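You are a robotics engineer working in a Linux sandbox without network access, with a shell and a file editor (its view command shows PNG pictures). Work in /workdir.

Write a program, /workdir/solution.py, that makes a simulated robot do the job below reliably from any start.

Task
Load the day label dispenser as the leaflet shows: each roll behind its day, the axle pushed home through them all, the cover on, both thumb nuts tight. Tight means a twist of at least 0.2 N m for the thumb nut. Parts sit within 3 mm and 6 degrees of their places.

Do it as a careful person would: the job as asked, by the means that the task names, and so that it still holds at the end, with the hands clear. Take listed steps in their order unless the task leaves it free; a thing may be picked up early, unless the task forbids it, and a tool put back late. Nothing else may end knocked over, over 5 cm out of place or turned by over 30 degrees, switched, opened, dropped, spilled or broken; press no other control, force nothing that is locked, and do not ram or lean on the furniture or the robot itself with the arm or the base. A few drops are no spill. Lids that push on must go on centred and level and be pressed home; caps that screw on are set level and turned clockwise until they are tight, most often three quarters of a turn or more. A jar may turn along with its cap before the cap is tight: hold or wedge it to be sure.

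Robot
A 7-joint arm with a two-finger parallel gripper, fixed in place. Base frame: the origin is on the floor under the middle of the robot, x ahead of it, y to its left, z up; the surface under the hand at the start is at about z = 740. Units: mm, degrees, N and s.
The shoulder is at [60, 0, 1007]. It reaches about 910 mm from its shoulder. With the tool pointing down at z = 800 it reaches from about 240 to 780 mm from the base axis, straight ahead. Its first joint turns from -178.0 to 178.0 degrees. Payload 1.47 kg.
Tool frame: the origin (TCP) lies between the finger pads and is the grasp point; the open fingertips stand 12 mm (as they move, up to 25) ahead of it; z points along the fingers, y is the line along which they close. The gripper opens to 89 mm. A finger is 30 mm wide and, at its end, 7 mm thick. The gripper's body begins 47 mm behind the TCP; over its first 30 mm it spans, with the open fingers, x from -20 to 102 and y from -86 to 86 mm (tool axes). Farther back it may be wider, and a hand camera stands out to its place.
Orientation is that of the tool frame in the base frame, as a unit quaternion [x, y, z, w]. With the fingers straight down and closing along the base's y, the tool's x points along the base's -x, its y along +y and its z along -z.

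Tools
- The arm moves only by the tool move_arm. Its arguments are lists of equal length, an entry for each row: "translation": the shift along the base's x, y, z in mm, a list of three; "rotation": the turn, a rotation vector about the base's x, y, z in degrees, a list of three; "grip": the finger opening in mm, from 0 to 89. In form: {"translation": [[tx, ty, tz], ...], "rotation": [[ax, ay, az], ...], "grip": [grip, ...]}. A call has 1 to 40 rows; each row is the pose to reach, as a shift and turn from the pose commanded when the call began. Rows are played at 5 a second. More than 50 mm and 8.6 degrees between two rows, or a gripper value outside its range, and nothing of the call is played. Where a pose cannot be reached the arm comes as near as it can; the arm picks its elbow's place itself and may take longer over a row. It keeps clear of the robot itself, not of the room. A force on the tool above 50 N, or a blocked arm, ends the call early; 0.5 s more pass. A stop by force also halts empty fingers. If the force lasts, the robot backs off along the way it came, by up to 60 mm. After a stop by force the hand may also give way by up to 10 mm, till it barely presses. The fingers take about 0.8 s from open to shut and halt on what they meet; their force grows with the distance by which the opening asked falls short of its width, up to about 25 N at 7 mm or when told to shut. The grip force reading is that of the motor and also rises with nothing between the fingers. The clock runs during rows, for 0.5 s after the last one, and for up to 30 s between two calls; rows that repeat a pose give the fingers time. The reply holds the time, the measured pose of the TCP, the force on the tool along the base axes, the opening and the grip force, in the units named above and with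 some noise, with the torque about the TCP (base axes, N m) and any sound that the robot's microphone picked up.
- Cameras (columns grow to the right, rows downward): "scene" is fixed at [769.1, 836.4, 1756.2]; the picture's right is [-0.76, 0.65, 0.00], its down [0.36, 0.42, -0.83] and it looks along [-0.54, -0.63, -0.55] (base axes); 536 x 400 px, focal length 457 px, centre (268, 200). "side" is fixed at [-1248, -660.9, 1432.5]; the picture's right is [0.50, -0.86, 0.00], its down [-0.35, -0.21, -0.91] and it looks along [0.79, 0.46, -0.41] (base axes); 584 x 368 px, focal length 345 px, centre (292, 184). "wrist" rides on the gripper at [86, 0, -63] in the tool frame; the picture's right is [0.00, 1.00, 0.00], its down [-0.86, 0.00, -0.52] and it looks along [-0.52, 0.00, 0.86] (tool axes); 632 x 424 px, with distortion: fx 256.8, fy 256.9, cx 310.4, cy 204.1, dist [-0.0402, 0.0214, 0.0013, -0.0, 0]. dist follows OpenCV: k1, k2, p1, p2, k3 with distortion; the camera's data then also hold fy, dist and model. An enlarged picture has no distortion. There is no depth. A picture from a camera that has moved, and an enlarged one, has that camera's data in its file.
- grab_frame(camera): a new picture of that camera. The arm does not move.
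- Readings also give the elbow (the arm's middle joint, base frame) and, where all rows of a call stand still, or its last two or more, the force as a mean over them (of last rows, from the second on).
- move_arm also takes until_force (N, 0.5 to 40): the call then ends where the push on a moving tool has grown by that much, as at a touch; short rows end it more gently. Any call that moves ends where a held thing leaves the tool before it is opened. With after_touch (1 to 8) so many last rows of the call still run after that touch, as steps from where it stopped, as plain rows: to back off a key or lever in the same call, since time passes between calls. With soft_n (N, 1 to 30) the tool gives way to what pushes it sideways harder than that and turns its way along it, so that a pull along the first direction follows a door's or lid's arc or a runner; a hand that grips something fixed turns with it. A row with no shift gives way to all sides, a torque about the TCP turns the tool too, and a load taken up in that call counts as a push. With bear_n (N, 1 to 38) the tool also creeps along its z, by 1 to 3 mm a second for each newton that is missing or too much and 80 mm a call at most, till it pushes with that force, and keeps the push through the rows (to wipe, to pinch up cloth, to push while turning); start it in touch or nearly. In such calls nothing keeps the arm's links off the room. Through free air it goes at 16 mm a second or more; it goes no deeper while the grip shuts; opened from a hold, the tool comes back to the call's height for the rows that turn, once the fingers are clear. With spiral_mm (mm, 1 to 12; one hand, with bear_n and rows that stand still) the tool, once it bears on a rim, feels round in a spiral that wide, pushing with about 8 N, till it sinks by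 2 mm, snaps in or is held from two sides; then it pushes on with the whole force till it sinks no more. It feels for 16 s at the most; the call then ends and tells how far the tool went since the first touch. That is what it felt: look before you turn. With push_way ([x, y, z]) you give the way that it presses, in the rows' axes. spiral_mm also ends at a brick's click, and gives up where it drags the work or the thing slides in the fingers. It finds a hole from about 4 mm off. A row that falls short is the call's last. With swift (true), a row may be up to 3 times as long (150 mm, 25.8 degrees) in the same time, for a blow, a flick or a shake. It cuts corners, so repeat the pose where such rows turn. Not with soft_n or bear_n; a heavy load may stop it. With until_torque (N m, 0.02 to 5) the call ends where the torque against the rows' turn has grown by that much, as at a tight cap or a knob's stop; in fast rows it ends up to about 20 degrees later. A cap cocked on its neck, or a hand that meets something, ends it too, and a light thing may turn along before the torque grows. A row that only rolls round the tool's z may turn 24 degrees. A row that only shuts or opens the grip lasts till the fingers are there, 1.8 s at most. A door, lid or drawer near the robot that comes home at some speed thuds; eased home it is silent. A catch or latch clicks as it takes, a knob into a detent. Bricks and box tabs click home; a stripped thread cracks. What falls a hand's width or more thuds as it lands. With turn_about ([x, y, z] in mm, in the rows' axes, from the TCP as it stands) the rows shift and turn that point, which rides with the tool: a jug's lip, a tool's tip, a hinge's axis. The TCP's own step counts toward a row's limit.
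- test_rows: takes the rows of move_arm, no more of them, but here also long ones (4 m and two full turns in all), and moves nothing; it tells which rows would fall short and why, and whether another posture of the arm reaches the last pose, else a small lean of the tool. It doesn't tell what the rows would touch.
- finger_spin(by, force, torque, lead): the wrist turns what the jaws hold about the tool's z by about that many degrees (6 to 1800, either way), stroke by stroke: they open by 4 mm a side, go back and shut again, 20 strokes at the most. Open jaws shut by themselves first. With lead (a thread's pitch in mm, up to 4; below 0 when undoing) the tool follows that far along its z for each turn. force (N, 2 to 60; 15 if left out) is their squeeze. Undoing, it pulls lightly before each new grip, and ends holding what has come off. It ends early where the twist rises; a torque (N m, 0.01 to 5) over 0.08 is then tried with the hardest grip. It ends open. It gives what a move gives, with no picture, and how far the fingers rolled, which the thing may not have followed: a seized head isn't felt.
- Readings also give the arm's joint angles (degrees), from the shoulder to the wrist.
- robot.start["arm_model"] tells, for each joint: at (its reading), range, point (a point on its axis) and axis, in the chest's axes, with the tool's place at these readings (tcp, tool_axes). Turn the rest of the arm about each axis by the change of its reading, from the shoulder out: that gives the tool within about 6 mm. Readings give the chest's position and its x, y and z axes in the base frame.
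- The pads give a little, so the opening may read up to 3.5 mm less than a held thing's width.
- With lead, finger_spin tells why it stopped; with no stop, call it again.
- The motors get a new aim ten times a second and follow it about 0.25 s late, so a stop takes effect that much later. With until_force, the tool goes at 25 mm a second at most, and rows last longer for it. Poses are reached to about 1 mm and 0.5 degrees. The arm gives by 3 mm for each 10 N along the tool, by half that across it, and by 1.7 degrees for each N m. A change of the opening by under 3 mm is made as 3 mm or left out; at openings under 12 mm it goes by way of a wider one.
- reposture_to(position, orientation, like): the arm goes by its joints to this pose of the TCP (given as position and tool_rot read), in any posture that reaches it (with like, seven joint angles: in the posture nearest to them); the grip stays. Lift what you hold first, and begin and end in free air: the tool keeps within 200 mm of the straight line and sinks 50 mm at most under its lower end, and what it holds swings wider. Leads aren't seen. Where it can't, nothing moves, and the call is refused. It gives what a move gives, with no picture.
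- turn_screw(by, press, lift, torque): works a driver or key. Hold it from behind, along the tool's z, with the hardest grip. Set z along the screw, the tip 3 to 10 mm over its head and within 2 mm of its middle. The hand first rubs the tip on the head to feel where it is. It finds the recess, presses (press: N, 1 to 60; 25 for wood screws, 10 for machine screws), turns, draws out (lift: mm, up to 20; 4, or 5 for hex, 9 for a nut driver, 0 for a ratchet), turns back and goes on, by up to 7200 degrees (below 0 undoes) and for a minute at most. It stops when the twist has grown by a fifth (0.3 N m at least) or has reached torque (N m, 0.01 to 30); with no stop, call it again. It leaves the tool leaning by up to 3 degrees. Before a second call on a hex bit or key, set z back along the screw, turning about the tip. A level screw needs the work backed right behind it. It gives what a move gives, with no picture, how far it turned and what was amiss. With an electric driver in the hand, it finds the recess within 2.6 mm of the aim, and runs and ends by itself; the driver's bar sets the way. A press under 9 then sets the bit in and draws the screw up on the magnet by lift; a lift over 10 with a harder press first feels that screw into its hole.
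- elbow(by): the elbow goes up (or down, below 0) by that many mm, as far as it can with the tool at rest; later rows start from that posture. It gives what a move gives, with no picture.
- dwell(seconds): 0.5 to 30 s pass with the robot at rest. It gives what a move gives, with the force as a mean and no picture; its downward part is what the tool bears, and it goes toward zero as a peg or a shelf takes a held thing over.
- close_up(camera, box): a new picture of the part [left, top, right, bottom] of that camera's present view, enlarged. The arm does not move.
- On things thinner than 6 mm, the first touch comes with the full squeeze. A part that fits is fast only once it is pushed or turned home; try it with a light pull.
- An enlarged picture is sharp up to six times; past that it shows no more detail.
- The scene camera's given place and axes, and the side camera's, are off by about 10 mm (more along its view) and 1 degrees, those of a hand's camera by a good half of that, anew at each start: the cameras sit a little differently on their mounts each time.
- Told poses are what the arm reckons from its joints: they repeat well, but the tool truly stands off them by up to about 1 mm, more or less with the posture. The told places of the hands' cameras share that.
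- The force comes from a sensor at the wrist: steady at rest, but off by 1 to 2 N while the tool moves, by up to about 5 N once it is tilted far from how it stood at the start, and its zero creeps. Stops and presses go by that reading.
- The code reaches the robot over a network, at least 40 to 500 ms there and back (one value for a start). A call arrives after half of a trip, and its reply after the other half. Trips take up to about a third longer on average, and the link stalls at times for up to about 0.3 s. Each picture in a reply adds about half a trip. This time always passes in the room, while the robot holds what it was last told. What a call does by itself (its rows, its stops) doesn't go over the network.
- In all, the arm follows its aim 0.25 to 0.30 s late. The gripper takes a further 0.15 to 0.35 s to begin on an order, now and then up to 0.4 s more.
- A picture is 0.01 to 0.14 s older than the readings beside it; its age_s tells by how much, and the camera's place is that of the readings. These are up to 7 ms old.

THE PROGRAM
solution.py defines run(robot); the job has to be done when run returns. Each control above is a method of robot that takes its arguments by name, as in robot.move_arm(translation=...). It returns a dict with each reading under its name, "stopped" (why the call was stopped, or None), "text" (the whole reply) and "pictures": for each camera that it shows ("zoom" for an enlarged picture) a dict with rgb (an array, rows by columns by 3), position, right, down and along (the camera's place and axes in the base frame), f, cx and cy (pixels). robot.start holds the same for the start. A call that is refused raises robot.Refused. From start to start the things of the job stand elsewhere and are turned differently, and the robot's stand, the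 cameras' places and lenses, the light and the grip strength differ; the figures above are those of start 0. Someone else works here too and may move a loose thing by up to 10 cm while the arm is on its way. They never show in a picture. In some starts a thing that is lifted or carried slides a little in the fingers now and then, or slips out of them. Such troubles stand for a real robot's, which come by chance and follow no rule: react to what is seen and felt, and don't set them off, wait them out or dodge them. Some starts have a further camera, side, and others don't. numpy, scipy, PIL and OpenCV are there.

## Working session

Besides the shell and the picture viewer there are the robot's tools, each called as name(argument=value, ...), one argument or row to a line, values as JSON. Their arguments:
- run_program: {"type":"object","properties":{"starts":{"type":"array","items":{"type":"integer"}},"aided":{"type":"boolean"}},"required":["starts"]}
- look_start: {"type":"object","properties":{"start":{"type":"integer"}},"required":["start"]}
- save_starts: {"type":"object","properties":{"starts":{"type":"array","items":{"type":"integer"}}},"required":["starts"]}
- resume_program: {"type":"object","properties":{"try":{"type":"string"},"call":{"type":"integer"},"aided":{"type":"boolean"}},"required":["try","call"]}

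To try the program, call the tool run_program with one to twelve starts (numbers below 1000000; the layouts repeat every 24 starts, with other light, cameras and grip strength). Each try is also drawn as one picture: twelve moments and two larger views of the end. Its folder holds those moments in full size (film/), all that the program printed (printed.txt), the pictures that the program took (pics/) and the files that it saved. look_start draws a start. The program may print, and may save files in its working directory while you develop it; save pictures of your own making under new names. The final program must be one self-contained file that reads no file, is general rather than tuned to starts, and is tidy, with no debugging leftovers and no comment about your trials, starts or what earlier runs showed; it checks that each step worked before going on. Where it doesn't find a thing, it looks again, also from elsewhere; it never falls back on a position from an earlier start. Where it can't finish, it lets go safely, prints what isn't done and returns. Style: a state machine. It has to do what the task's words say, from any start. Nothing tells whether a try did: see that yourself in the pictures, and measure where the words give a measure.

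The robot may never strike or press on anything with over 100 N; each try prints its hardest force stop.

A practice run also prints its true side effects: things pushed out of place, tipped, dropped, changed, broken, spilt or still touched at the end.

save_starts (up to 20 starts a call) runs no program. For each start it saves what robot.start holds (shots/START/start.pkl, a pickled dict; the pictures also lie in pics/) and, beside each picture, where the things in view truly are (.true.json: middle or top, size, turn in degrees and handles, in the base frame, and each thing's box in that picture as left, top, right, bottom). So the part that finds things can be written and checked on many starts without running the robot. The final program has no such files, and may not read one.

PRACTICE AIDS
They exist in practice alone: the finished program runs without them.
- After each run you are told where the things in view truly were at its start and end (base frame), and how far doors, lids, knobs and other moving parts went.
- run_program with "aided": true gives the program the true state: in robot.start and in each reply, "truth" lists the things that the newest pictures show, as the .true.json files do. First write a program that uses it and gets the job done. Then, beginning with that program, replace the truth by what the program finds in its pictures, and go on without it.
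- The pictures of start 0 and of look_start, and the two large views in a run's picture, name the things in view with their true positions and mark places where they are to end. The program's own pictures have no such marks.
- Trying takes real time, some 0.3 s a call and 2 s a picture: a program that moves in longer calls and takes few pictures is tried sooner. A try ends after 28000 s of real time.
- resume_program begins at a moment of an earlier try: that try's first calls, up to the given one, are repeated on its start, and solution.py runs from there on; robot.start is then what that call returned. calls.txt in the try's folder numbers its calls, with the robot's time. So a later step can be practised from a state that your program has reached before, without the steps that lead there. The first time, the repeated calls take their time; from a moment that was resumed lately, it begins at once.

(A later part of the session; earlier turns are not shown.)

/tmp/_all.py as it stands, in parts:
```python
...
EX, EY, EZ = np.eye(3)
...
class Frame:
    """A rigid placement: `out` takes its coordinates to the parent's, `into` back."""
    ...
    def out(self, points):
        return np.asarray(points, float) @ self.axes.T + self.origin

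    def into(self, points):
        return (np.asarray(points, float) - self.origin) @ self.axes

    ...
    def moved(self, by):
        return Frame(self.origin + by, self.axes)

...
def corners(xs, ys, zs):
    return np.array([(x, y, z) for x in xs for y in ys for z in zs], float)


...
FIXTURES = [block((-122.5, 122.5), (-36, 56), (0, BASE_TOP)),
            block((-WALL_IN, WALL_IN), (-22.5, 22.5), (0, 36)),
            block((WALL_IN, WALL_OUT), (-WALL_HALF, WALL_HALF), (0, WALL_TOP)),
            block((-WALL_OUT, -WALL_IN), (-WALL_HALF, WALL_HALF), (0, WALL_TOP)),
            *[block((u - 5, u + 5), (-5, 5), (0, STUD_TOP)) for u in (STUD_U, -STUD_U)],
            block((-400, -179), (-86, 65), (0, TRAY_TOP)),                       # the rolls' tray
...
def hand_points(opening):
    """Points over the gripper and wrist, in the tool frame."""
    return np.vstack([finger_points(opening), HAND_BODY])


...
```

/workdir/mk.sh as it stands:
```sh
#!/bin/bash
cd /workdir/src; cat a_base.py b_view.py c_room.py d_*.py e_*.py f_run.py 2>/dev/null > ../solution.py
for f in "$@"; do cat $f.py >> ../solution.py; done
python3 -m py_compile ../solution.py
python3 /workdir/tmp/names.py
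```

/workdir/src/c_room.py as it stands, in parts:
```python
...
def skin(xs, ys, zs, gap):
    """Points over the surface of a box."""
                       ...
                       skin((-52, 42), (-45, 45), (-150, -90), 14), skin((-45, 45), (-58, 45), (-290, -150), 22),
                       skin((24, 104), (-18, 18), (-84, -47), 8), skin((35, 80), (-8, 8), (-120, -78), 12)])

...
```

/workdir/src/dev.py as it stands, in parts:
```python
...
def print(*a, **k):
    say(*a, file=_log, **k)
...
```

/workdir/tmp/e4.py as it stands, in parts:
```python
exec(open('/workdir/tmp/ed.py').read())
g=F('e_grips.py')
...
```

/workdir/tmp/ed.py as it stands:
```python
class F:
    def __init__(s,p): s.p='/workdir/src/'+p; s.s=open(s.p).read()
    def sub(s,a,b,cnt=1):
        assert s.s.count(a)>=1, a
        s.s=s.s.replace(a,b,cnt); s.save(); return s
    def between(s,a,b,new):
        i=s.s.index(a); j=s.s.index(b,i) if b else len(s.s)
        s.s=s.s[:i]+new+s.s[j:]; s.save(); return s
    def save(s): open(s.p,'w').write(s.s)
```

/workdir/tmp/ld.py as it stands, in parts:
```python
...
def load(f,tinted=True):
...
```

```bash
cd /workdir && ./mk.sh dev m && cat tmp/ld.py | head -90; cat > tmp/t40.py <<'EOF'
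exec(open('tmp/ld.py').read())
d=pickle.load(open('runs/053_start25/w0345.pk','rb'))
tool=Frame(*d['tool']); print(tool.origin, tool.axes.round(2))
for dz in (0,-67,-82):
    t=tool.moved(dz*EZ); P=t.out(hand_points(52.0))
    for k,f in enumerate(FIXTURES[:8]):
        dd=f(P); i=dd.argmin(); print(dz,k,dd[i].round(1),P[i].round(0),hand_points(52.0)[i].round(0))
    print('stud top in tool', t.into([-117,0,95.5]), 'wall corners', t.into(corners((-110,-123.5),(-30,30),(77.5,))).round(0).tolist())
EOF
python3 tmp/t40.py
```

```text
import sys,pickle,json,glob,time,os
os.chdir('/workdir')
_src=''.join(open(f).read() for f in ['src/a_base.py','src/b_view.py','src/c_room.py']+sorted(glob.glob('src/d_*.py'))+sorted(glob.glob('src/e_*.py')))
open('/tmp/_all.py','w').write(_src)
exec(compile(_src,'/tmp/_all.py','exec'))
np.set_printoptions(precision=2,suppress=True,linewidth=170)
_tints={}
def tint_of(run):
    if run not in _tints:
        _tints[run]=None
        fs=[f for f in sorted(glob.glob(run+'/w*.pk')) if pickle.load(open(f,'rb'))['tag'] in ('survey',)]
        if not fs: fs=[f for f in sorted(glob.glob(run+'/w*.pk')) if pickle.load(open(f,'rb'))['tag'] in ('locate',)][-1:]
        if not fs: fs=[f for f in sorted(glob.glob('runs/009_start1/w*.pk')) if pickle.load(open(f,'rb'))['tag'] in ('locate',)][-1:]
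        _tints[run]=load(fs[0],False).white
    return _tints[run]
def unflat(o):
    if isinstance(o, tuple) and len(o) == 3 and isinstance(o[0], str) and o[0] == 'F': return Frame(o[1], o[2])
    if isinstance(o, tuple) and len(o) == 2 and isinstance(o[0], str) and o[0] == 'P':
        p = Part.__new__(Part); p.__dict__.update(unflat(o[1])); return p
    if isinstance(o, dict): return {k: unflat(v) for k, v in o.items()}
    if isinstance(o, list): return [unflat(v) for v in o]
    return o
def load(f,tinted=True):
    d=pickle.load(open(f,'rb'))
    rgb=cv2.imdecode(d['png'],1)[...,::-1].copy()
    o,A=d['told']
    D=Frame(*d['frame']) if d['frame'] else None
    within=WORLD if (D is None or d.get('inD') or d['tag'] in ('locate','calib')) else D
    tint=d['tint'] if 'tint' in d else tint_of(os.path.dirname(f)) if tinted else None
    v=View(dict(rgb=rgb,f=d['f'],cx=d['centre'][0]+.5,cy=d['centre'][1]+.5,position=o,right=A[:,0],down=A[:,1],along=A[:,2]),Frame(*d['tool']),d['opening'],Frame(*d['mount']),within,tint)
    v.tag=d['tag']; v.truth=d['truth']; v.D=D; v.file=f; v.mount=Frame(*d['mount']); v.extra=unflat(d.get('extra')); v.parts=unflat(d.get('parts'))
    return v
def true_of(v,name):
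    return [(v.D.into(t['centre']),wrap(t['yaw']-v.D.heading),t['tilt']) for t in v.truth or [] if name in t['name']]
def views(run,tag=None):
    out=[]
    for f in sorted(glob.glob(run+'/w*.pk')):
        if tag is None or pickle.load(open(f,'rb'))['tag'].startswith(tag): out.append(load(f))
    return out
def mont(ims,cols=3,out='tmp/a.png',w=632,h=424,names=None):
    L=[]
    for i,im in enumerate(ims):
        if hasattr(im,'rgb'): nm=im.file[5:].replace('.pk','')+' '+im.tag; im=im.rgb
        else: nm=names[i] if names else ''
        if im.dtype!=np.uint8: im=(np.clip(np.nan_to_num(im.astype(float)),0,1)*255).astype(np.uint8)
        if im.ndim==2: im=np.dstack([im]*3)
        im=np.ascontiguousarray(im[...,::-1]); c=np.zeros((h,w,3),np.uint8); s=min(w/im.shape[1],h/im.shape[0])
        if abs(s-1)>0.01: im=cv2.resize(im,None,fx=s,fy=s,interpolation=cv2.INTER_AREA if s<1 else cv2.INTER_CUBIC)
        im=im[:h,:w]; c[:im.shape[0],:im.shape[1]]=im
        cv2.putText(c,nm,(3,12),0,0.42,(255,0,255),1); L.append(c)
    while len(L)%cols: L.append(np.zeros((h,w,3),np.uint8))
    cv2.imwrite(out,np.vstack([np.hstack(L[i:i+cols]) for i in range(0,len(L),cols)]))
def draw(v,part,pose,reach=1.0,obst=(),like=False):
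    L=part.likeness(v)
    im=v.rgb.copy() if not like else np.dstack([(np.clip(L/max(1,np.percentile(L,99)),0,1)*255).astype(np.uint8)]*3).copy()
    try: o=Outline([v],[L],part,pose,max(reach,2/v.scale_at(pose.origin)),obst)
    except Trouble: return im
    for p,f in zip(o.pixels,o.fall):
        cv2.circle(im,tuple(np.round(p*8).astype(int)),9,(0,255,0) if f>0.08 else (255,0,0),-1,shift=3)
    return im
class FakeEye:
    def look(s,points=None): return s.v
def job_for(v):
    J=Job.__new__(Job); J.eye=FakeEye(); J.eye.v=v; J.parts=v.parts; J.axle,J.cover=J.parts[7:9]; J.frame=v.D
    J.part=[p for p in J.parts if p.name==v.extra['name'] and p.kind==v.extra['kind']][0] if v.extra else None
    return J
def refit(v):
    J=job_for(v); e=v.extra
    pose,q=J.measure(J.part,e['guess'],v,*e['a'],**e['k'])
    return J,pose,q
def show(files,cols=3,like=False):
    ims=[];names=[]
    for f in files:
        v=load(f); names.append(f[5:-3]+' '+v.tag)
        if v.extra:
            J,pose,q=refit(v); ims.append(draw(v,J.part,pose,1.0,FIXTURES+J.others(J.part),like)); names[-1]+=' q%.2f'%q
        else: ims.append(v.rgb)
    mont(ims,cols=min(cols,len(ims)),names=names)

def part_in(v,kind,name=None):
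    return [p for p in v.parts if p.kind==kind and (name is None or p.name==name)][0]
def job0(v):
    J=Job.__new__(Job); J.parts=v.parts; J.axle,J.cover=J.parts[7:9]; J.frame=v.D; return J
[-23.56   0.31 142.57] [[ 0.71  0.    0.71]
 [ 0.   -1.    0.  ]
 [ 0.71  0.   -0.71]]
0 0 96.1 [-18. -26. 116.] [-15.  26.  22.]
0 1 80.2 [-18. -26. 116.] [-15.  26.  22.]
0 2 122.7 [  3. -29. 137.] [15. 30. 22.]
0 3 91.8 [-124.  -19.  169.] [-52.  19. -90.]
0 4 118.7 [  3. -26. 137.] [15. 26. 22.]
0 5 73.8 [-124.   -6.  169.] [-52.   6. -90.]
0 6 174.2 [-124.   45.  169.] [-52. -45. -90.]
0 7 168.2 [-124.  -45.  169.] [-52.  45. -90.]
stud top in tool [-99.31   0.3  -32.92] wall corners [[-107.0, 30.0, -15.0], [-107.0, -30.0, -15.0], [-117.0, 30.0, -25.0], [-117.0, -30.0, -25.0]]
-67 0 29.1 [-18. -26.  49.] [-15.  26.  22.]
-67 1 13.5 [-18. -26.  49.] [-15.  26.  22.]
-67 2 107.1 [  3. -29.  70.] [15. 30. 22.]
-67 3 24.8 [-124.  -19.  102.] [-52.  19. -90.]
-67 4 111.0 [  3. -26.  70.] [15. 26. 22.]
-67 5 7.2 [-124.   -6.  102.] [-52.   6. -90.]
-67 6 112.6 [-124.   45.  102.] [-52. -45. -90.]
-67 7 109.4 [-124.  -45.  102.] [-52.  45. -90.]
stud top in tool [-51.87   0.3  -80.23] wall corners [[-60.0, 30.0, -63.0], [-60.0, -30.0, -63.0], [-69.0, 30.0, -72.0], [-69.0, -30.0, -72.0]]
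-82 0 14.1 [-18. -26.  34.] [-15.  26.  22.]
-82 1 3.2 [-18. -26.  34.] [-15.  26.  22.]
-82 2 107.1 [  3. -29.  55.] [15. 30. 22.]
-82 3 9.8 [-124.  -19.   87.] [-52.  19. -90.]
-82 4 111.0 [  3. -26.  55.] [15. 26. 22.]
-82 5 1.7 [-115.   -6.   97.] [-39.   6. -90.]
-82 6 99.8 [-124.   45.   87.] [-52. -45. -90.]
-82 7 97.7 [-124.  -45.   87.] [-52.  45. -90.]
stud top in tool [-41.25   0.3  -90.83] wall corners [[-49.0, 30.0, -73.0], [-49.0, -30.0, -73.0], [-59.0, 30.0, -83.0], [-59.0, -30.0, -83.0]]
```

```bash
cd /workdir && for r in 26:499 40:421; do n=${r#*:}; s=${r%:*}; sed -n "$((n-17)),${n}p" runs/053_start$s/log.txt | grep -v "^   TRUE" | cut -c1-170; done
```

```text
   [402 t=759.0] 40  p=[-15.3  -0.2 142.2] F=[ 0.4 -0.1 -1.3] M=[ 0.04 -0.05  0.  ] w=51.7 gf=27.9 j=[-111, 58, 63, 87, -6, 71, -100]   
   [403 t=760.1] 2  p=[-15.1  -0.2 142.2] F=[ 0.4 -0.1 -1.3] M=[ 0.03 -0.06  0.  ] w=51.7 gf=27.7 j=[-111, 58, 63, 87, -6, 71, -100]   
  MEASURE w0404 brown roll q 1.00 [  1.7  -0.1 129.8] moved [ 1.  0. -0.] [-0.  0.  0.] h -179.9 z -0.2 err [ 0.7 -0.5 -0.2] true yaw 91.1 tilt 91
   [405 t=761.7] 2  p=[-16.2  -0.2 141.8] F=[ 0.4 -0.2 -1.3] M=[ 0.05 -0.06  0.01] w=51.7 gf=27.6 j=[-111, 58, 63, 87, -6, 71, -100]   
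   [406 t=768.2] 32 {'until_force': 3.0} p=[-15.2   0.1  74.4] F=[ 1.1  0.  -1.2] M=[ 0.03  0.01 -0.01] w=51.7 gf=27.5 j=[-109, 62, 59, 88, -8, 65, -103] stopped in row 2
   [407 t=769.6] 11 {'until_force': 3.0} p=[-15.4  -0.4  74.1] F=[1.2 0.1 1. ] M=[ 0.06  0.18 -0.03] w=51.7 gf=27.7 j=[-109, 62, 59, 88, -8, 65, -103] stopped in row 3: T
   [408 t=773.1] 10  p=[-17.   -0.2 142.5] F=[ 0.4 -0.2 -1.5] M=[ 0.04 -0.07  0.02] w=51.7 gf=26.9 j=[-111, 57, 62, 87, -5, 71, -101]   
  MEASURE w0409 brown roll q 1.00 [ -0.1  -0.2 130. ] moved [ 0. -0. -0.] [ 0. -0.  0.] h -179.8 z -0.2 err [0.9 0.2 0.1] true yaw 91.1 tilt 91
   [410 t=774.7] 2  p=[-15.6   0.1 142.3] F=[ 0.6 -0.3 -1.5] M=[ 0.05 -0.05  0.03] w=51.7 gf=27.6 j=[-111, 57, 63, 87, -5, 71, -101]   
   [411 t=781.4] 32 {'until_force': 3.0} p=[-15.1  -0.7  74.3] F=[ 1.3 -0.1 -1.2] M=[ 0.04 -0.02  0.01] w=51.7 gf=27.4 j=[-109, 62, 58, 88, -7, 65, -104] stopped in row 3
   [412 t=783.0] 11 {'until_force': 3.0} p=[-14.8  -0.4  73.6] F=[ 1.4 -0.3  0. ] M=[0.04 0.1  0.03] w=51.7 gf=27.5 j=[-109, 62, 58, 88, -7, 65, -104] stopped in row 4: T
   [413 t=785.7] 10  p=[-15.2  -0.4 142.8] F=[ 0.4 -0.1 -1.6] M=[ 0.02 -0.08  0.  ] w=51.7 gf=27.3 j=[-111, 56, 62, 87, -4, 71, -102]   
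  MEASURE w0414 brown roll q 0.99 [  1.6  -0.4 130.2] moved [-0.1  0.  -0.1] [-0. -0.  0.] h -179.9 z -0.3 err [ 1.2 -0.   0.3] true yaw 91.1 tilt 91
   [415 t=787.2] 2  p=[-18.4  -0.5 142.4] F=[ 0.4  0.  -1.4] M=[ 0.01 -0.06 -0.01] w=51.7 gf=27.4 j=[-111, 56, 61, 86, -4, 71, -102]   
   [416 t=793.8] 32 {'until_force': 3.0} p=[-17.   -1.   76.2] F=[ 1.9  0.6 -0.1] M=[ 0.03  0.11 -0.05] w=51.7 gf=27.8 j=[-108, 61, 57, 88, -6, 66, -105] stopped in row 2
   [417 t=795.1] 13 {'until_force': 3.0} p=[-17.5  -1.1  76. ] F=[0.6 0.  0.2] M=[ 0.02  0.08 -0.01] w=51.7 gf=27.5 j=[-108, 61, 57, 88, -6, 65, -105] stopped in row 3: T
   [418 t=797.9] 10  p=[-18.4  -0.  142.7] F=[ 0.4 -0.1 -1.2] M=[ 0.03 -0.04  0.01] w=51.7 gf=27.0 j=[-110, 55, 61, 87, -3, 71, -102]   
TROUBLE fit_roll brown roll the brown roll did not go down into its place
   SWIVEL 322 -52 [-112.8, 59.2, 65.2, 87.0, -7.9, 72.0, -99.9]
   [322 t=608.0] 37  p=[-19.7   0.1 142.7] F=[-0.1  0.5  0.2] M=[-0.07  0.01 -0.08] w=51.6 gf=27.1 j=[-112, 59, 65, 87, -7, 72, -99]   
  MEASURE w0323 brown roll q 0.99 [  1.    0.1 130. ] moved [ 0.8  0.1 -0.3] [ 0.   0.1 -0. ] h 179.6 z -0.2 err [ 0.6  0.5 -1.3] true yaw 88.8 tilt 90
   [324 t=609.4] 2  p=[-21.    0.1 142.7] F=[-0.3  0.6  0.3] M=[-0.04  0.01 -0.06] w=51.6 gf=27.4 j=[-112, 59, 65, 86, -7, 72, -100]   
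   [325 t=615.7] 32 {'until_force': 3.0} p=[-20.4   0.3  77.3] F=[-0.3  1.   1.2] M=[-0.07  0.11 -0.09] w=51.6 gf=27.4 j=[-111, 63, 60, 88, -10, 66, -103] stopped in row 
   [326 t=617.1] 14 {'until_force': 3.0} p=[-20.8   0.2  77. ] F=[0.2 1.9 2.2] M=[-0.12  0.25 -0.19] w=51.6 gf=27.3 j=[-110, 63, 60, 88, -10, 66, -103] stopped in row 4: 
   [327 t=619.7] 10  p=[-20.9   0.4 142.7] F=[0.2 1.1 0.6] M=[-0.11  0.11 -0.12] w=51.6 gf=27.9 j=[-112, 58, 64, 87, -6, 72, -100]   
  MEASURE w0328 brown roll q 1.00 [ -0.2   0.4 130. ] moved [-0.1  0.1  0. ] [ 0.  0. -0.] h 179.6 z -0.2 err [ 0.8  0.8 -1.3] true yaw 88.8 tilt 90
   [329 t=620.9] 2  p=[-18.8  -0.2 142.1] F=[-0.1  0.7  0.5] M=[-0.06  0.06 -0.08] w=51.6 gf=27.7 j=[-112, 58, 64, 87, -6, 71, -100]   
   [330 t=627.2] 32 {'until_force': 3.0} p=[-20.   -0.1  77. ] F=[0.2 0.9 0.8] M=[-0.06  0.12 -0.09] w=51.6 gf=27.8 j=[-110, 63, 59, 88, -9, 66, -103] stopped in row 28: 
   [331 t=628.4] 14 {'until_force': 3.0} p=[-19.7  -0.3  77. ] F=[0.2 0.1 1.6] M=[-0.03  0.21  0.01] w=51.6 gf=28.1 j=[-110, 63, 59, 88, -9, 66, -103] stopped in row 3: T
   [332 t=631.0] 10  p=[-19.   -0.  143.4] F=[0.  0.8 0.7] M=[-0.08  0.1  -0.09] w=51.6 gf=27.4 j=[-112, 57, 63, 87, -5, 71, -101]   
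  MEASURE w0333 brown roll q 0.99 [  1.7  -0.2 130.6] moved [ 0.1  0.  -0.1] [ 0.  0. -0.] h 179.7 z -0.1 err [ 0.6  0.9 -1.7] true yaw 88.8 tilt 90
   [334 t=632.2] 2  p=[-22.1   0.1 142.7] F=[-0.2  1.1  0.8] M=[-0.1   0.1  -0.11] w=51.6 gf=27.9 j=[-112, 57, 63, 86, -5, 72, -101]   
   [335 t=638.5] 32 {'until_force': 3.0} p=[-22.1  -0.   77.2] F=[0.4 1.8 1.7] M=[-0.13  0.21 -0.19] w=51.6 gf=27.6 j=[-110, 62, 58, 88, -8, 66, -104] stopped in row 28: 
   [336 t=640.0] 14 {'until_force': 3.0} p=[-22.6  -0.3  77. ] F=[0.  1.6 2.3] M=[-0.06  0.22 -0.13] w=51.6 gf=27.6 j=[-110, 62, 58, 88, -8, 66, -104] stopped in row 4: T
   [337 t=642.6] 10  p=[-22.2   0.2 142.5] F=[-0.1  0.7  0.3] M=[-0.07  0.06 -0.07] w=51.6 gf=27.6 j=[-111, 57, 62, 86, -4, 72, -102]   
TROUBLE fit_roll brown roll the brown roll did not go down into its place
```

```bash
cd /workdir && cat > tmp/e1.py <<'EOF'
exec(open('/workdir/tmp/ed.py').read())
f = F('c_room.py')
f.sub("""skin((24, 104), (-18, 18), (-84, -47), 8), skin((35, 80), (-8, 8), (-120, -78), 12)])""",
"""skin((24, 104), (-18, 18), (-84, -47), 8), skin((35, 80), (-8, 8), (-120, -78), 12),
                       skin((-54, -30), (-24, 24), (-90, -78), 8)])""")
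EOF
python3 tmp/e1.py; ./mk.sh dev m; cp -r src src_bak6; cat tmp/rep.py
```

```text
import sys,re,glob
for pat in sys.argv[1:]:
  for d in sorted(glob.glob('/workdir/runs/%s_*'%pat), key=lambda s:int(s.split('start')[1])):
    L=open(d+'/log.txt').read().split('\n'); st=''; setyaw={}; endyaw={}; low=[]; tries={}
    for l in L:
        if l.startswith('STATE'): st=l.split()[1]
        m=re.match(r'  MEASURE (w\d+) (.*?) q ([\d.]+) .*?(?:true yaw (\S+))?(?: tilt \d+)?$',l)
        if m and st.startswith('fit'): tries.setdefault(m.group(2),set()).add(m.group(1))
        if m:
            n,part,q,y=m.groups()
            if 'nut' in part and y:
                if st=='fit_nut': setyaw[part]=float(y)
                if st in('check','inspect'): endyaw[part]=float(y)
            if st in('take','check','inspect','push_axle') and float(q)<0.8: low.append('%s:%s:%s:%s'%(n,st,part.split()[0],q))
    dl={p:round((setyaw[p]-endyaw[p]+90)%360-90) for p in endyaw if p in setyaw}
    end=[l for l in L if l.startswith('END')]
    print(d.split('/')[-1], end[0][4:40] if end else 'NO END', 'nuts', list(dl.values()), 'low', low[:6], 'tries', {k.split()[0]:len(v) for k,v in tries.items() if len(v)>1}, *[l[6:] for l in L if l.startswith('FINAL')])
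```

resume_program(
  try="053_start41",
  call=327,
  aided=true,
)

```text
start 41: the program ran to its end; ended at 1398 s after 302 calls; force stops 0; side effects: none; picture: runs/054_start41/film.png
truly, at the start (base frame, mm): blue label roll middle [161.0, -646.0, 770.0], turned -45.0 degrees; yellow label roll middle [281.0, -647.0, 770.0], turned -45.0 degrees; red label roll middle [121.0, -685.0, 770.0], turned -45.0 degrees; brown label roll middle [240.0, -567.0, 770.0], turned -45.0 degrees; green label roll middle [202.0, -726.0, 770.0], turned -45.0 degrees; orange label roll middle [200.0, -606.0, 770.0], turned -45.0 degrees; black label roll middle [241.0, -687.0, 770.0], turned -45.0 degrees; axle rod middle [245.0, -310.0, 748.0], turned -107.0 degrees; clear cover middle [477.0, -514.0, 755.0], turned -134.0 degrees; thumb nut middle [130.0, -509.0, 748.0], turned -137.0 degrees; thumb nut middle [23.0, -499.0, 748.0], turned 73.0 degrees; bearing ring middle [629.0, -148.0, 745.0], turned -135.0 degrees
truly, at the end (base frame, mm): blue label roll middle [474.0, -379.0, 786.0], turned 134.0 degrees; yellow label roll middle [453.0, -401.0, 786.0], turned -45.0 degrees; red label roll middle [432.0, -424.0, 786.0], turned 135.0 degrees; brown label roll middle [409.0, -444.0, 786.0], turned 135.0 degrees; green label roll middle [387.0, -466.0, 786.0], turned -45.0 degrees; orange label roll middle [365.0, -488.0, 786.0], turned -45.0 degrees; black label roll middle [344.0, -511.0, 786.0], turned -45.0 degrees; axle rod middle [401.0, -454.0, 785.0], turned -135.0 degrees; clear cover middle [409.0, -445.0, 821.0], turned -135.0 degrees; thumb nut middle [493.0, -363.0, 832.0], turned -132.0 degrees; thumb nut middle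 [327.0, -528.0, 832.0], turned 66.0 degrees; day label leaflet middle [584.0, -699.0, 873.0], turned -137.0 degrees
resume from /workdir/runs/053_start41/c0327.ck 0.2999999999999545
end done calls 626 t 1393.7 []
```

run_program(
  starts=[6,13,14,15,19,20,0,5,17,4,10,23],
  aided=true,
)

```text
start 6: the program ran to its end; ended at 1247 s after 500 calls; force stops 0; side effects: none; picture: runs/055_start6/film.png
truly, at the start (base frame, mm): blue label roll middle [457.0, 179.0, 770.0], turned -90.0 degrees; yellow label roll middle [541.0, 93.0, 770.0], turned -90.0 degrees; red label roll middle [401.0, 179.0, 770.0], turned -90.0 degrees; brown label roll middle [569.0, 179.0, 770.0], turned -90.0 degrees; green label roll middle [429.0, 93.0, 770.0], turned -90.0 degrees; orange label roll middle [513.0, 179.0, 770.0], turned -90.0 degrees; black label roll middle [485.0, 93.0, 770.0], turned -90.0 degrees; axle rod middle [678.0, 315.0, 748.0], turned 173.0 degrees; clear cover middle [756.0, 41.0, 755.0], turned 179.0 degrees; thumb nut middle [511.0, 268.0, 748.0], turned -171.0 degrees; thumb nut middle [486.0, 362.0, 748.0], turned 174.0 degrees
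truly, at the end (base frame, mm): blue label roll middle [868.0, 143.0, 786.0], turned 90.0 degrees; yellow label roll middle [837.0, 146.0, 786.0], turned -90.0 degrees; red label roll middle [806.0, 146.0, 786.0], turned -90.0 degrees; brown label roll middle [775.0, 146.0, 786.0], turned -90.0 degrees; green label roll middle [744.0, 146.0, 786.0], turned -90.0 degrees; orange label roll middle [713.0, 146.0, 786.0], turned -90.0 degrees; black label roll middle [683.0, 146.0, 786.0], turned -90.0 degrees; axle rod middle [762.0, 144.0, 785.0], turned 180.0 degrees; clear cover middle [775.0, 145.0, 821.0], turned -180.0 degrees; thumb nut middle [658.0, 145.0, 832.0], turned 179.0 degrees; thumb nut middle [892.0, 145.0, 832.0], turned 112.0 degrees; day label leaflet middle [665.0, -143.0, 873.0], turned -177.0 degrees
T397 take the fingers did not close on the SUN nut
end done calls 497 t 1242.8 []

start 13: the program ran to its end; ended at 1109 s after 472 calls; force stops 0; side effects: none; picture: runs/055_start13/film.png
truly, at the start (base frame, mm): blue label roll middle [457.0, 129.0, 770.0], turned -90.0 degrees; yellow label roll middle [541.0, 43.0, 770.0], turned -90.0 degrees; red label roll middle [401.0, 129.0, 770.0], turned -90.0 degrees; brown label roll middle [569.0, 129.0, 770.0], turned -90.0 degrees; green label roll middle [429.0, 43.0, 770.0], turned -90.0 degrees; orange label roll middle [513.0, 129.0, 770.0], turned -90.0 degrees; black label roll middle [485.0, 43.0, 770.0], turned -90.0 degrees; axle rod middle [695.0, 288.0, 748.0], turned -130.0 degrees; clear cover middle [777.0, 9.0, 755.0], turned 177.0 degrees; thumb nut middle [569.0, 205.0, 748.0], turned 146.0 degrees; thumb nut middle [505.0, 269.0, 748.0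], turned -157.0 degrees; day label leaflet middle [650.0, -181.0, 873.0], turned -174.0 degrees
truly, at the end (base frame, mm): blue label roll middle [869.0, 96.0, 786.0], turned -90.0 degrees; yellow label roll middle [837.0, 96.0, 786.0], turned -90.0 degrees; red label roll middle [806.0, 96.0, 786.0], turned -90.0 degrees; brown label roll middle [776.0, 96.0, 786.0], turned -90.0 degrees; green label roll middle [744.0, 96.0, 786.0], turned -90.0 degrees; orange label roll middle [713.0, 96.0, 786.0], turned -90.0 degrees; black label roll middle [683.0, 96.0, 786.0], turned -90.0 degrees; axle rod middle [762.0, 95.0, 785.0], turned -180.0 degrees; clear cover middle [775.0, 96.0, 821.0], turned -180.0 degrees; thumb nut middle [658.0, 95.0, 832.0], turned 104.0 degrees; thumb nut middle [892.0, 95.0, 832.0], turned 143.0 degrees; day label leaflet middle [650.0, -181.0, 873.0], turned -174.0 degrees
end done calls 469 t 1105.8 []

start 14: the program ran to its end; ended at 1279 s after 571 calls; force stops 0; side effects: none; picture: runs/055_start14/film.png
truly, at the start (base frame, mm): blue label roll middle [457.0, 179.0, 770.0], turned -90.0 degrees; yellow label roll middle [541.0, 93.0, 770.0], turned -90.0 degrees; red label roll middle [401.0, 179.0, 770.0], turned -90.0 degrees; brown label roll middle [569.0, 179.0, 770.0], turned -90.0 degrees; green label roll middle [429.0, 93.0, 770.0], turned -90.0 degrees; orange label roll middle [513.0, 179.0, 770.0], turned -90.0 degrees; black label roll middle [485.0, 93.0, 770.0], turned -90.0 degrees; axle rod middle [843.0, 323.0, 748.0], turned -19.0 degrees; clear cover middle [719.0, 9.0, 753.0], turned 177.0 degrees; thumb nut middle [544.0, 255.0, 748.0], turned -178.0 degrees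; thumb nut middle [492.0, 287.0, 748.0], turned 168.0 degrees; day label leaflet middle [610.0, -149.0, 873.0], turned 179.0 degrees
truly, at the end (base frame, mm): blue label roll middle [870.0, 145.0, 786.0], turned -90.0 degrees; yellow label roll middle [839.0, 144.0, 786.0], turned -90.0 degrees; red label roll middle [808.0, 145.0, 786.0], turned -90.0 degrees; brown label roll middle [776.0, 146.0, 786.0], turned -90.0 degrees; green label roll middle [745.0, 146.0, 786.0], turned -90.0 degrees; orange label roll middle [713.0, 146.0, 786.0], turned -90.0 degrees; black label roll middle [683.0, 146.0, 786.0], turned -90.0 degrees; axle rod middle [762.0, 144.0, 785.0], turned 180.0 degrees; clear cover middle [775.0, 145.0, 821.0], turned 180.0 degrees; thumb nut middle [892.0, 145.0, 832.0], turned 128.0 degrees; thumb nut middle [658.0, 145.0, 832.0], turned 116.0 degrees; day label leaflet middle [610.0, -149.0, 873.0], turned 179.0 degrees
T169 take the axle has left the fingers
end done calls 568 t 1276.5 []

start 15: the program ran to its end; ended at 1212 s after 544 calls; force stops 0; side effects: none; picture: runs/055_start15/film.png
truly, at the start (base frame, mm): blue label roll middle [457.0, 129.0, 770.0], turned -90.0 degrees; yellow label roll middle [541.0, 43.0, 770.0], turned -90.0 degrees; red label roll middle [401.0, 129.0, 770.0], turned -90.0 degrees; brown label roll middle [569.0, 129.0, 770.0], turned -90.0 degrees; green label roll middle [429.0, 43.0, 770.0], turned -90.0 degrees; orange label roll middle [513.0, 129.0, 770.0], turned -90.0 degrees; black label roll middle [485.0, 43.0, 770.0], turned -90.0 degrees; axle rod middle [650.0, 266.0, 748.0], turned -100.0 degrees; clear cover middle [741.0, 11.0, 755.0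], turned 178.0 degrees; thumb nut middle [583.0, 266.0, 748.0], turned -179.0 degrees; thumb nut middle [474.0, 209.0, 748.0], turned -28.0 degrees; day label leaflet middle [748.0, -196.0, 873.0], turned -175.0 degrees; probe thermometer middle [550.0, -688.0, 909.0], turned 180.0 degrees
truly, at the end (base frame, mm): blue label roll middle [868.0, 96.0, 786.0], turned -90.0 degrees; yellow label roll middle [836.0, 96.0, 786.0], turned -90.0 degrees; red label roll middle [806.0, 93.0, 786.0], turned 90.0 degrees; brown label roll middle [775.0, 96.0, 786.0], turned -90.0 degrees; green label roll middle [743.0, 96.0, 786.0], turned -90.0 degrees; orange label roll middle [712.0, 97.0, 786.0], turned -90.0 degrees; black label roll middle [683.0, 96.0, 786.0], turned -90.0 degrees; axle rod middle [762.0, 95.0, 785.0], turned 180.0 degrees; clear cover middle [774.0, 95.0, 821.0], turned -180.0 degrees; thumb nut middle [658.0, 95.0, 832.0], turned 137.0 degrees; thumb nut middle [892.0, 95.0, 832.0], turned -78.0 degrees; day label leaflet middle [748.0, -196.0, 873.0], turned -175.0 degrees
end done calls 541 t 1209.1 []

start 19: the program ran to its end; ended at 969 s after 601 calls; force stops 0; side effects: none; picture: runs/055_start19/film.png
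truly, at the start (base frame, mm): blue label roll middle [457.0, 79.0, 770.0], turned -90.0 degrees; yellow label roll middle [541.0, -7.0, 770.0], turned -90.0 degrees; red label roll middle [401.0, 79.0, 770.0], turned -90.0 degrees; brown label roll middle [569.0, 79.0, 770.0], turned -90.0 degrees; green label roll middle [429.0, -7.0, 770.0], turned -90.0 degrees; orange label roll middle [513.0, 79.0, 770.0], turned -90.0 degrees; black label roll middle [485.0, -7.0, 770.0], turned -90.0 degrees; axle rod middle [710.0, 225.0, 748.0], turned -159.0 degrees; clear cover middle [775.0, -41.0, 755.0], turned -178.0 degrees; thumb nut middle [545.0, 208.0, 748.0], turned -157.0 degrees; thumb nut middle [456.0, 210.0, 748.0], turned -76.0 degrees
truly, at the end (base frame, mm): blue label roll middle [868.0, 46.0, 786.0], turned -90.0 degrees; yellow label roll middle [836.0, 46.0, 786.0], turned -90.0 degrees; red label roll middle [805.0, 44.0, 785.0], turned -90.0 degrees; brown label roll middle [557.0, 82.0, 762.0], turned -36.0 degrees; green label roll middle [744.0, 46.0, 786.0], turned -90.0 degrees; orange label roll middle [775.0, 44.0, 786.0], turned -90.0 degrees; black label roll middle [485.0, -7.0, 770.0], turned -90.0 degrees; axle rod middle [710.0, 225.0, 748.0], turned -159.0 degrees; clear cover middle [775.0, -41.0, 755.0], turned -178.0 degrees; thumb nut middle [545.0, 208.0, 748.0], turned -157.0 degrees; thumb nut middle [456.0, 210.0, 748.0], turned -76.0 degrees
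T84 fit_roll the arm was stopped on its way: stopped in row 12: the held thing left
T120 take the fingers met something beside the red roll
T291 search the orange roll was not found
T323 search the orange roll was not found
T357 search the orange roll was not found
T390 search the orange roll was not found
T422 search the orange roll was not found
T457 search the orange roll was not found
T488 search the orange roll was not found
T527 search the orange roll was not found
T567 search the orange roll was not found
T599 search the orange roll was not found
end search calls 600 t 968.6 ['orange roll', 'black roll', 'axle', 'cover', 'MON nut', 'SUN nut']

start 20: the program ran to its end; ended at 1319 s after 510 calls; force stops 0; side effects: none; picture: runs/055_start20/film.png
truly, at the start (base frame, mm): blue label roll middle [457.0, 29.0, 770.0], turned -90.0 degrees; yellow label roll middle [541.0, -57.0, 770.0], turned -90.0 degrees; red label roll middle [401.0, 29.0, 770.0], turned -90.0 degrees; brown label roll middle [569.0, 29.0, 770.0], turned -90.0 degrees; green label roll middle [429.0, -57.0, 770.0], turned -90.0 degrees; orange label roll middle [513.0, 29.0, 770.0], turned -90.0 degrees; black label roll middle [485.0, -57.0, 770.0], turned -90.0 degrees; axle rod middle [805.0, 207.0, 750.0], turned -117.0 degrees; clear cover middle [741.0, -99.0, 755.0], turned 174.0 degrees; thumb nut middle [541.0, 146.0, 748.0], turned -178.0 degrees; thumb nut middle [540.0, 94.0, 748.0], turned 175.0 degrees; day label leaflet middle [671.0, -265.0, 873.0], turned 178.0 degrees
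truly, at the end (base frame, mm): blue label roll middle [869.0, -4.0, 786.0], turned -90.0 degrees; yellow label roll middle [838.0, -4.0, 786.0], turned -90.0 degrees; red label roll middle [806.0, -4.0, 786.0], turned -90.0 degrees; brown label roll middle [775.0, -4.0, 786.0], turned -90.0 degrees; green label roll middle [745.0, -4.0, 786.0], turned -90.0 degrees; orange label roll middle [713.0, -4.0, 786.0], turned -90.0 degrees; black label roll middle [683.0, -4.0, 786.0], turned -90.0 degrees; axle rod middle [762.0, -5.0, 785.0], turned 180.0 degrees; clear cover middle [775.0, -5.0, 821.0], turned -180.0 degrees; thumb nut middle [658.0, -5.0, 832.0], turned 132.0 degrees; thumb nut middle [892.0, -5.0, 832.0], turned 128.0 degrees; day label leaflet middle [671.0, -265.0, 873.0], turned 178.0 degrees
end done calls 507 t 1314.7 []

start 0: the program ran to its end; ended at 1057 s after 418 calls; force stops 0; side effects: none; picture: runs/055_start0/film.png
truly, at the start (base frame, mm): blue label roll middle [161.0, -646.0, 770.0], turned -45.0 degrees; yellow label roll middle [281.0, -647.0, 770.0], turned -45.0 degrees; red label roll middle [121.0, -685.0, 770.0], turned -45.0 degrees; brown label roll middle [240.0, -567.0, 770.0], turned -45.0 degrees; green label roll middle [202.0, -726.0, 770.0], turned -45.0 degrees; orange label roll middle [200.0, -606.0, 770.0], turned -45.0 degrees; black label roll middle [241.0, -687.0, 770.0], turned -45.0 degrees; axle rod middle [248.0, -314.0, 748.0], turned -136.0 degrees; clear cover middle [482.0, -518.0, 755.0], turned -135.0 degrees; thumb nut middle [139.0, -453.0, 748.0], turned -171.0 degrees; thumb nut middle [109.0, -600.0, 748.0], turned 40.0 degrees
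truly, at the end (base frame, mm): blue label roll middle [474.0, -379.0, 786.0], turned -45.0 degrees; yellow label roll middle [453.0, -401.0, 786.0], turned -45.0 degrees; red label roll middle [430.0, -423.0, 786.0], turned -45.0 degrees; brown label roll middle [411.0, -446.0, 786.0], turned -45.0 degrees; green label roll middle [387.0, -466.0, 786.0], turned -45.0 degrees; orange label roll middle [365.0, -489.0, 786.0], turned -45.0 degrees; black label roll middle [345.0, -512.0, 786.0], turned -45.0 degrees; axle rod middle [402.0, -455.0, 785.0], turned -135.0 degrees; clear cover middle [411.0, -446.0, 821.0], turned -135.0 degrees; thumb nut middle [493.0, -363.0, 832.0], turned -165.0 degrees; thumb nut middle [327.0, -528.0, 832.0], turned 0.0 degrees; day label leaflet middle [443.0, -782.0, 873.0], turned -134.0 degrees
T299 fit_nut the arm was stopped on its way: stopped in row 4: the held thing left 
end done calls 415 t 1052.6 []

start 5: the program ran to its end; ended at 994 s after 378 calls; force stops 0; side effects: none; picture: runs/055_start5/film.png
truly, at the start (base frame, mm): blue label roll middle [161.0, -646.0, 770.0], turned -45.0 degrees; yellow label roll middle [281.0, -647.0, 770.0], turned -45.0 degrees; red label roll middle [121.0, -685.0, 770.0], turned -45.0 degrees; brown label roll middle [240.0, -567.0, 770.0], turned -45.0 degrees; green label roll middle [202.0, -726.0, 770.0], turned -45.0 degrees; orange label roll middle [200.0, -606.0, 770.0], turned -45.0 degrees; black label roll middle [242.0, -687.0, 770.0], turned -45.0 degrees; axle rod middle [300.0, -226.0, 748.0], turned -71.0 degrees; clear cover middle [551.0, -414.0, 752.0], turned -128.0 degrees; thumb nut middle [149.0, -499.0, 748.0], turned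 -159.0 degrees; thumb nut middle [78.0, -441.0, 748.0], turned -156.0 degrees; day label leaflet middle [583.0, -687.0, 873.0], turned -134.0 degrees; bearing ring middle [629.0, -148.0, 745.0], turned -135.0 degrees; spacer sleeve middle [700.0, -219.0, 752.0], turned -135.0 degrees
truly, at the end (base frame, mm): blue label roll middle [475.0, -378.0, 786.0], turned -45.0 degrees; yellow label roll middle [452.0, -401.0, 786.0], turned -45.0 degrees; red label roll middle [430.0, -423.0, 786.0], turned -45.0 degrees; brown label roll middle [409.0, -445.0, 786.0], turned -45.0 degrees; green label roll middle [387.0, -466.0, 786.0], turned -45.0 degrees; orange label roll middle [365.0, -489.0, 786.0], turned -45.0 degrees; black label roll middle [343.0, -510.0, 786.0], turned -45.0 degrees; axle rod middle [401.0, -455.0, 785.0], turned -135.0 degrees; clear cover middle [411.0, -445.0, 821.0], turned -135.0 degrees; thumb nut middle [493.0, -363.0, 832.0], turned -152.0 degrees; thumb nut middle [327.0, -528.0, 832.0], turned -165.0 degrees; day label leaflet middle [583.0, -687.0, 873.0], turned -134.0 degrees
end done calls 375 t 989.2 []

start 17: the program ran to its end; ended at 963 s after 384 calls; force stops 0; side effects: none; picture: runs/055_start17/film.png
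truly, at the start (base frame, mm): blue label roll middle [161.0, -646.0, 770.0], turned -45.0 degrees; yellow label roll middle [281.0, -647.0, 770.0], turned -45.0 degrees; red label roll middle [121.0, -685.0, 770.0], turned -45.0 degrees; brown label roll middle [240.0, -567.0, 770.0], turned -45.0 degrees; green label roll middle [202.0, -726.0, 770.0], turned -45.0 degrees; orange label roll middle [200.0, -606.0, 770.0], turned -45.0 degrees; black label roll middle [242.0, -687.0, 770.0], turned -45.0 degrees; axle rod middle [246.0, -310.0, 748.0], turned -107.0 degrees; clear cover middle [477.0, -514.0, 755.0], turned -134.0 degrees; thumb nut middle [131.0, -509.0, 748.0], turned -137.0 degrees; thumb nut middle [23.0, -499.0, 748.0], turned 73.0 degrees
truly, at the end (base frame, mm): blue label roll middle [475.0, -378.0, 786.0], turned -45.0 degrees; yellow label roll middle [452.0, -401.0, 786.0], turned -45.0 degrees; red label roll middle [431.0, -423.0, 786.0], turned -45.0 degrees; brown label roll middle [409.0, -444.0, 786.0], turned -45.0 degrees; green label roll middle [387.0, -466.0, 786.0], turned -45.0 degrees; orange label roll middle [364.0, -489.0, 786.0], turned -45.0 degrees; black label roll middle [343.0, -510.0, 786.0], turned -45.0 degrees; axle rod middle [400.0, -454.0, 785.0], turned -135.0 degrees; clear cover middle [410.0, -445.0, 821.0], turned -135.0 degrees; thumb nut middle [327.0, -528.0, 832.0], turned -155.0 degrees; thumb nut middle [493.0, -363.0, 832.0], turned 95.0 degrees; day label leaflet middle [585.0, -698.0, 873.0], turned -137.0 degrees
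end done calls 381 t 958.6 []

start 4: the program ran to its end; ended at 1015 s after 378 calls; force stops 0; side effects: none; picture: runs/055_start4/film.png
truly, at the start (base frame, mm): blue label roll middle [570.0, -243.0, 770.0], turned 0.0 degrees; yellow label roll middle [656.0, -159.0, 770.0], turned 0.0 degrees; red label roll middle [570.0, -299.0, 770.0], turned 0.0 degrees; brown label roll middle [570.0, -131.0, 770.0], turned 0.0 degrees; green label roll middle [656.0, -271.0, 770.0], turned 0.0 degrees; orange label roll middle [570.0, -187.0, 770.0], turned 0.0 degrees; black label roll middle [656.0, -215.0, 770.0], turned 0.0 degrees; axle rod middle [504.0, 65.0, 757.0], turned -90.0 degrees; clear cover middle [700.0, 147.0, 755.0], turned -85.0 degrees; thumb nut middle [411.0, -29.0, 748.0], turned -139.0 degrees; thumb nut middle [452.0, -136.0, 748.0], turned 109.0 degrees
truly, at the end (base frame, mm): blue label roll middle [606.0, 168.0, 786.0], turned 0.0 degrees; yellow label roll middle [604.0, 137.0, 786.0], turned 0.0 degrees; red label roll middle [603.0, 106.0, 786.0], turned 0.0 degrees; brown label roll middle [603.0, 75.0, 786.0], turned 0.0 degrees; green label roll middle [603.0, 44.0, 786.0], turned 0.0 degrees; orange label roll middle [603.0, 12.0, 786.0], turned 0.0 degrees; black label roll middle [603.0, -17.0, 786.0], turned 0.0 degrees; axle rod middle [604.0, 62.0, 785.0], turned -90.0 degrees; clear cover middle [605.0, 74.0, 821.0], turned -90.0 degrees; thumb nut middle [605.0, 192.0, 832.0], turned -148.0 degrees; thumb nut middle [605.0, -42.0, 832.0], turned 91.0 degrees; day label leaflet middle [876.0, -80.0, 873.0], turned -85.0 degrees
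end done calls 375 t 1011.2 []

start 10: the program ran to its end; ended at 1353 s after 554 calls; force stops 0; side effects: none; picture: runs/055_start10/film.png
truly, at the start (base frame, mm): blue label roll middle [570.0, -343.0, 770.0], turned 0.0 degrees; yellow label roll middle [656.0, -259.0, 770.0], turned 0.0 degrees; red label roll middle [570.0, -399.0, 770.0], turned 0.0 degrees; brown label roll middle [570.0, -231.0, 770.0], turned 0.0 degrees; green label roll middle [656.0, -371.0, 770.0], turned 0.0 degrees; orange label roll middle [570.0, -287.0, 770.0], turned 0.0 degrees; black label roll middle [656.0, -315.0, 770.0], turned 0.0 degrees; axle rod middle [466.0, -81.0, 748.0], turned -59.0 degrees; clear cover middle [707.0, -25.0, 755.0], turned -90.0 degrees; thumb nut middle [496.0, -246.0, 748.0], turned -110.0 degrees; thumb nut middle [502.0, -316.0, 748.0], turned -64.0 degrees
truly, at the end (base frame, mm): blue label roll middle [603.0, 67.0, 786.0], turned 0.0 degrees; yellow label roll middle [603.0, 37.0, 786.0], turned 0.0 degrees; red label roll middle [607.0, 5.0, 786.0], turned 0.0 degrees; brown label roll middle [603.0, -25.0, 786.0], turned 0.0 degrees; green label roll middle [605.0, -56.0, 786.0], turned 0.0 degrees; orange label roll middle [604.0, -88.0, 786.0], turned 0.0 degrees; black label roll middle [607.0, -118.0, 786.0], turned 0.0 degrees; axle rod middle [606.0, -38.0, 785.0], turned -90.0 degrees; clear cover middle [605.0, -25.0, 821.0], turned -90.0 degrees; thumb nut middle [605.0, 92.0, 832.0], turned -104.0 degrees; thumb nut middle [605.0, -142.0, 832.0], turned -76.0 degrees; day label leaflet middle [875.0, -30.0, 873.0], turned -84.0 degrees
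T78 fit_roll the arm was stopped on its way: stopped in row 7: the held thing left 
T113 take the red roll has left the fingers
T159 fit_roll the arm was stopped on its way: stopped in row 5: the held thing left 
T349 fit_cover the arm was stopped on its way: stopped in row 4: the held thing left 
end done calls 551 t 1348.9 []

start 23: the program ran to its end; ended at 998 s after 378 calls; force stops 0; side effects: none; picture: runs/055_start23/film.png
truly, at the start (base frame, mm): blue label roll middle [570.0, -343.0, 770.0], turned 0.0 degrees; yellow label roll middle [656.0, -259.0, 770.0], turned 0.0 degrees; red label roll middle [570.0, -399.0, 770.0], turned 0.0 degrees; brown label roll middle [570.0, -231.0, 770.0], turned 0.0 degrees; green label roll middle [656.0, -371.0, 770.0], turned 0.0 degrees; orange label roll middle [570.0, -287.0, 770.0], turned 0.0 degrees; black label roll middle [656.0, -315.0, 770.0], turned 0.0 degrees; axle rod middle [354.0, -36.0, 748.0], turned 82.0 degrees; clear cover middle [710.0, -30.0, 755.0], turned -92.0 degrees; thumb nut middle [404.0, -223.0, 748.0], turned -99.0 degrees; thumb nut middle [469.0, -306.0, 748.0], turned -64.0 degrees
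truly, at the end (base frame, mm): blue label roll middle [603.0, 68.0, 786.0], turned 0.0 degrees; yellow label roll middle [603.0, 37.0, 786.0], turned 0.0 degrees; red label roll middle [603.0, 6.0, 786.0], turned 0.0 degrees; brown label roll middle [603.0, -25.0, 786.0], turned 0.0 degrees; green label roll middle [603.0, -56.0, 786.0], turned 0.0 degrees; orange label roll middle [603.0, -87.0, 786.0], turned 0.0 degrees; black label roll middle [603.0, -118.0, 786.0], turned 0.0 degrees; axle rod middle [605.0, -38.0, 785.0], turned -90.0 degrees; clear cover middle [606.0, -26.0, 821.0], turned -90.0 degrees; thumb nut middle [605.0, -142.0, 832.0], turned -114.0 degrees; thumb nut middle [605.0, 92.0, 832.0], turned -54.0 degrees; day label leaflet middle [859.0, -99.0, 873.0], turned -89.0 degrees
end done calls 375 t 993.5 []
```

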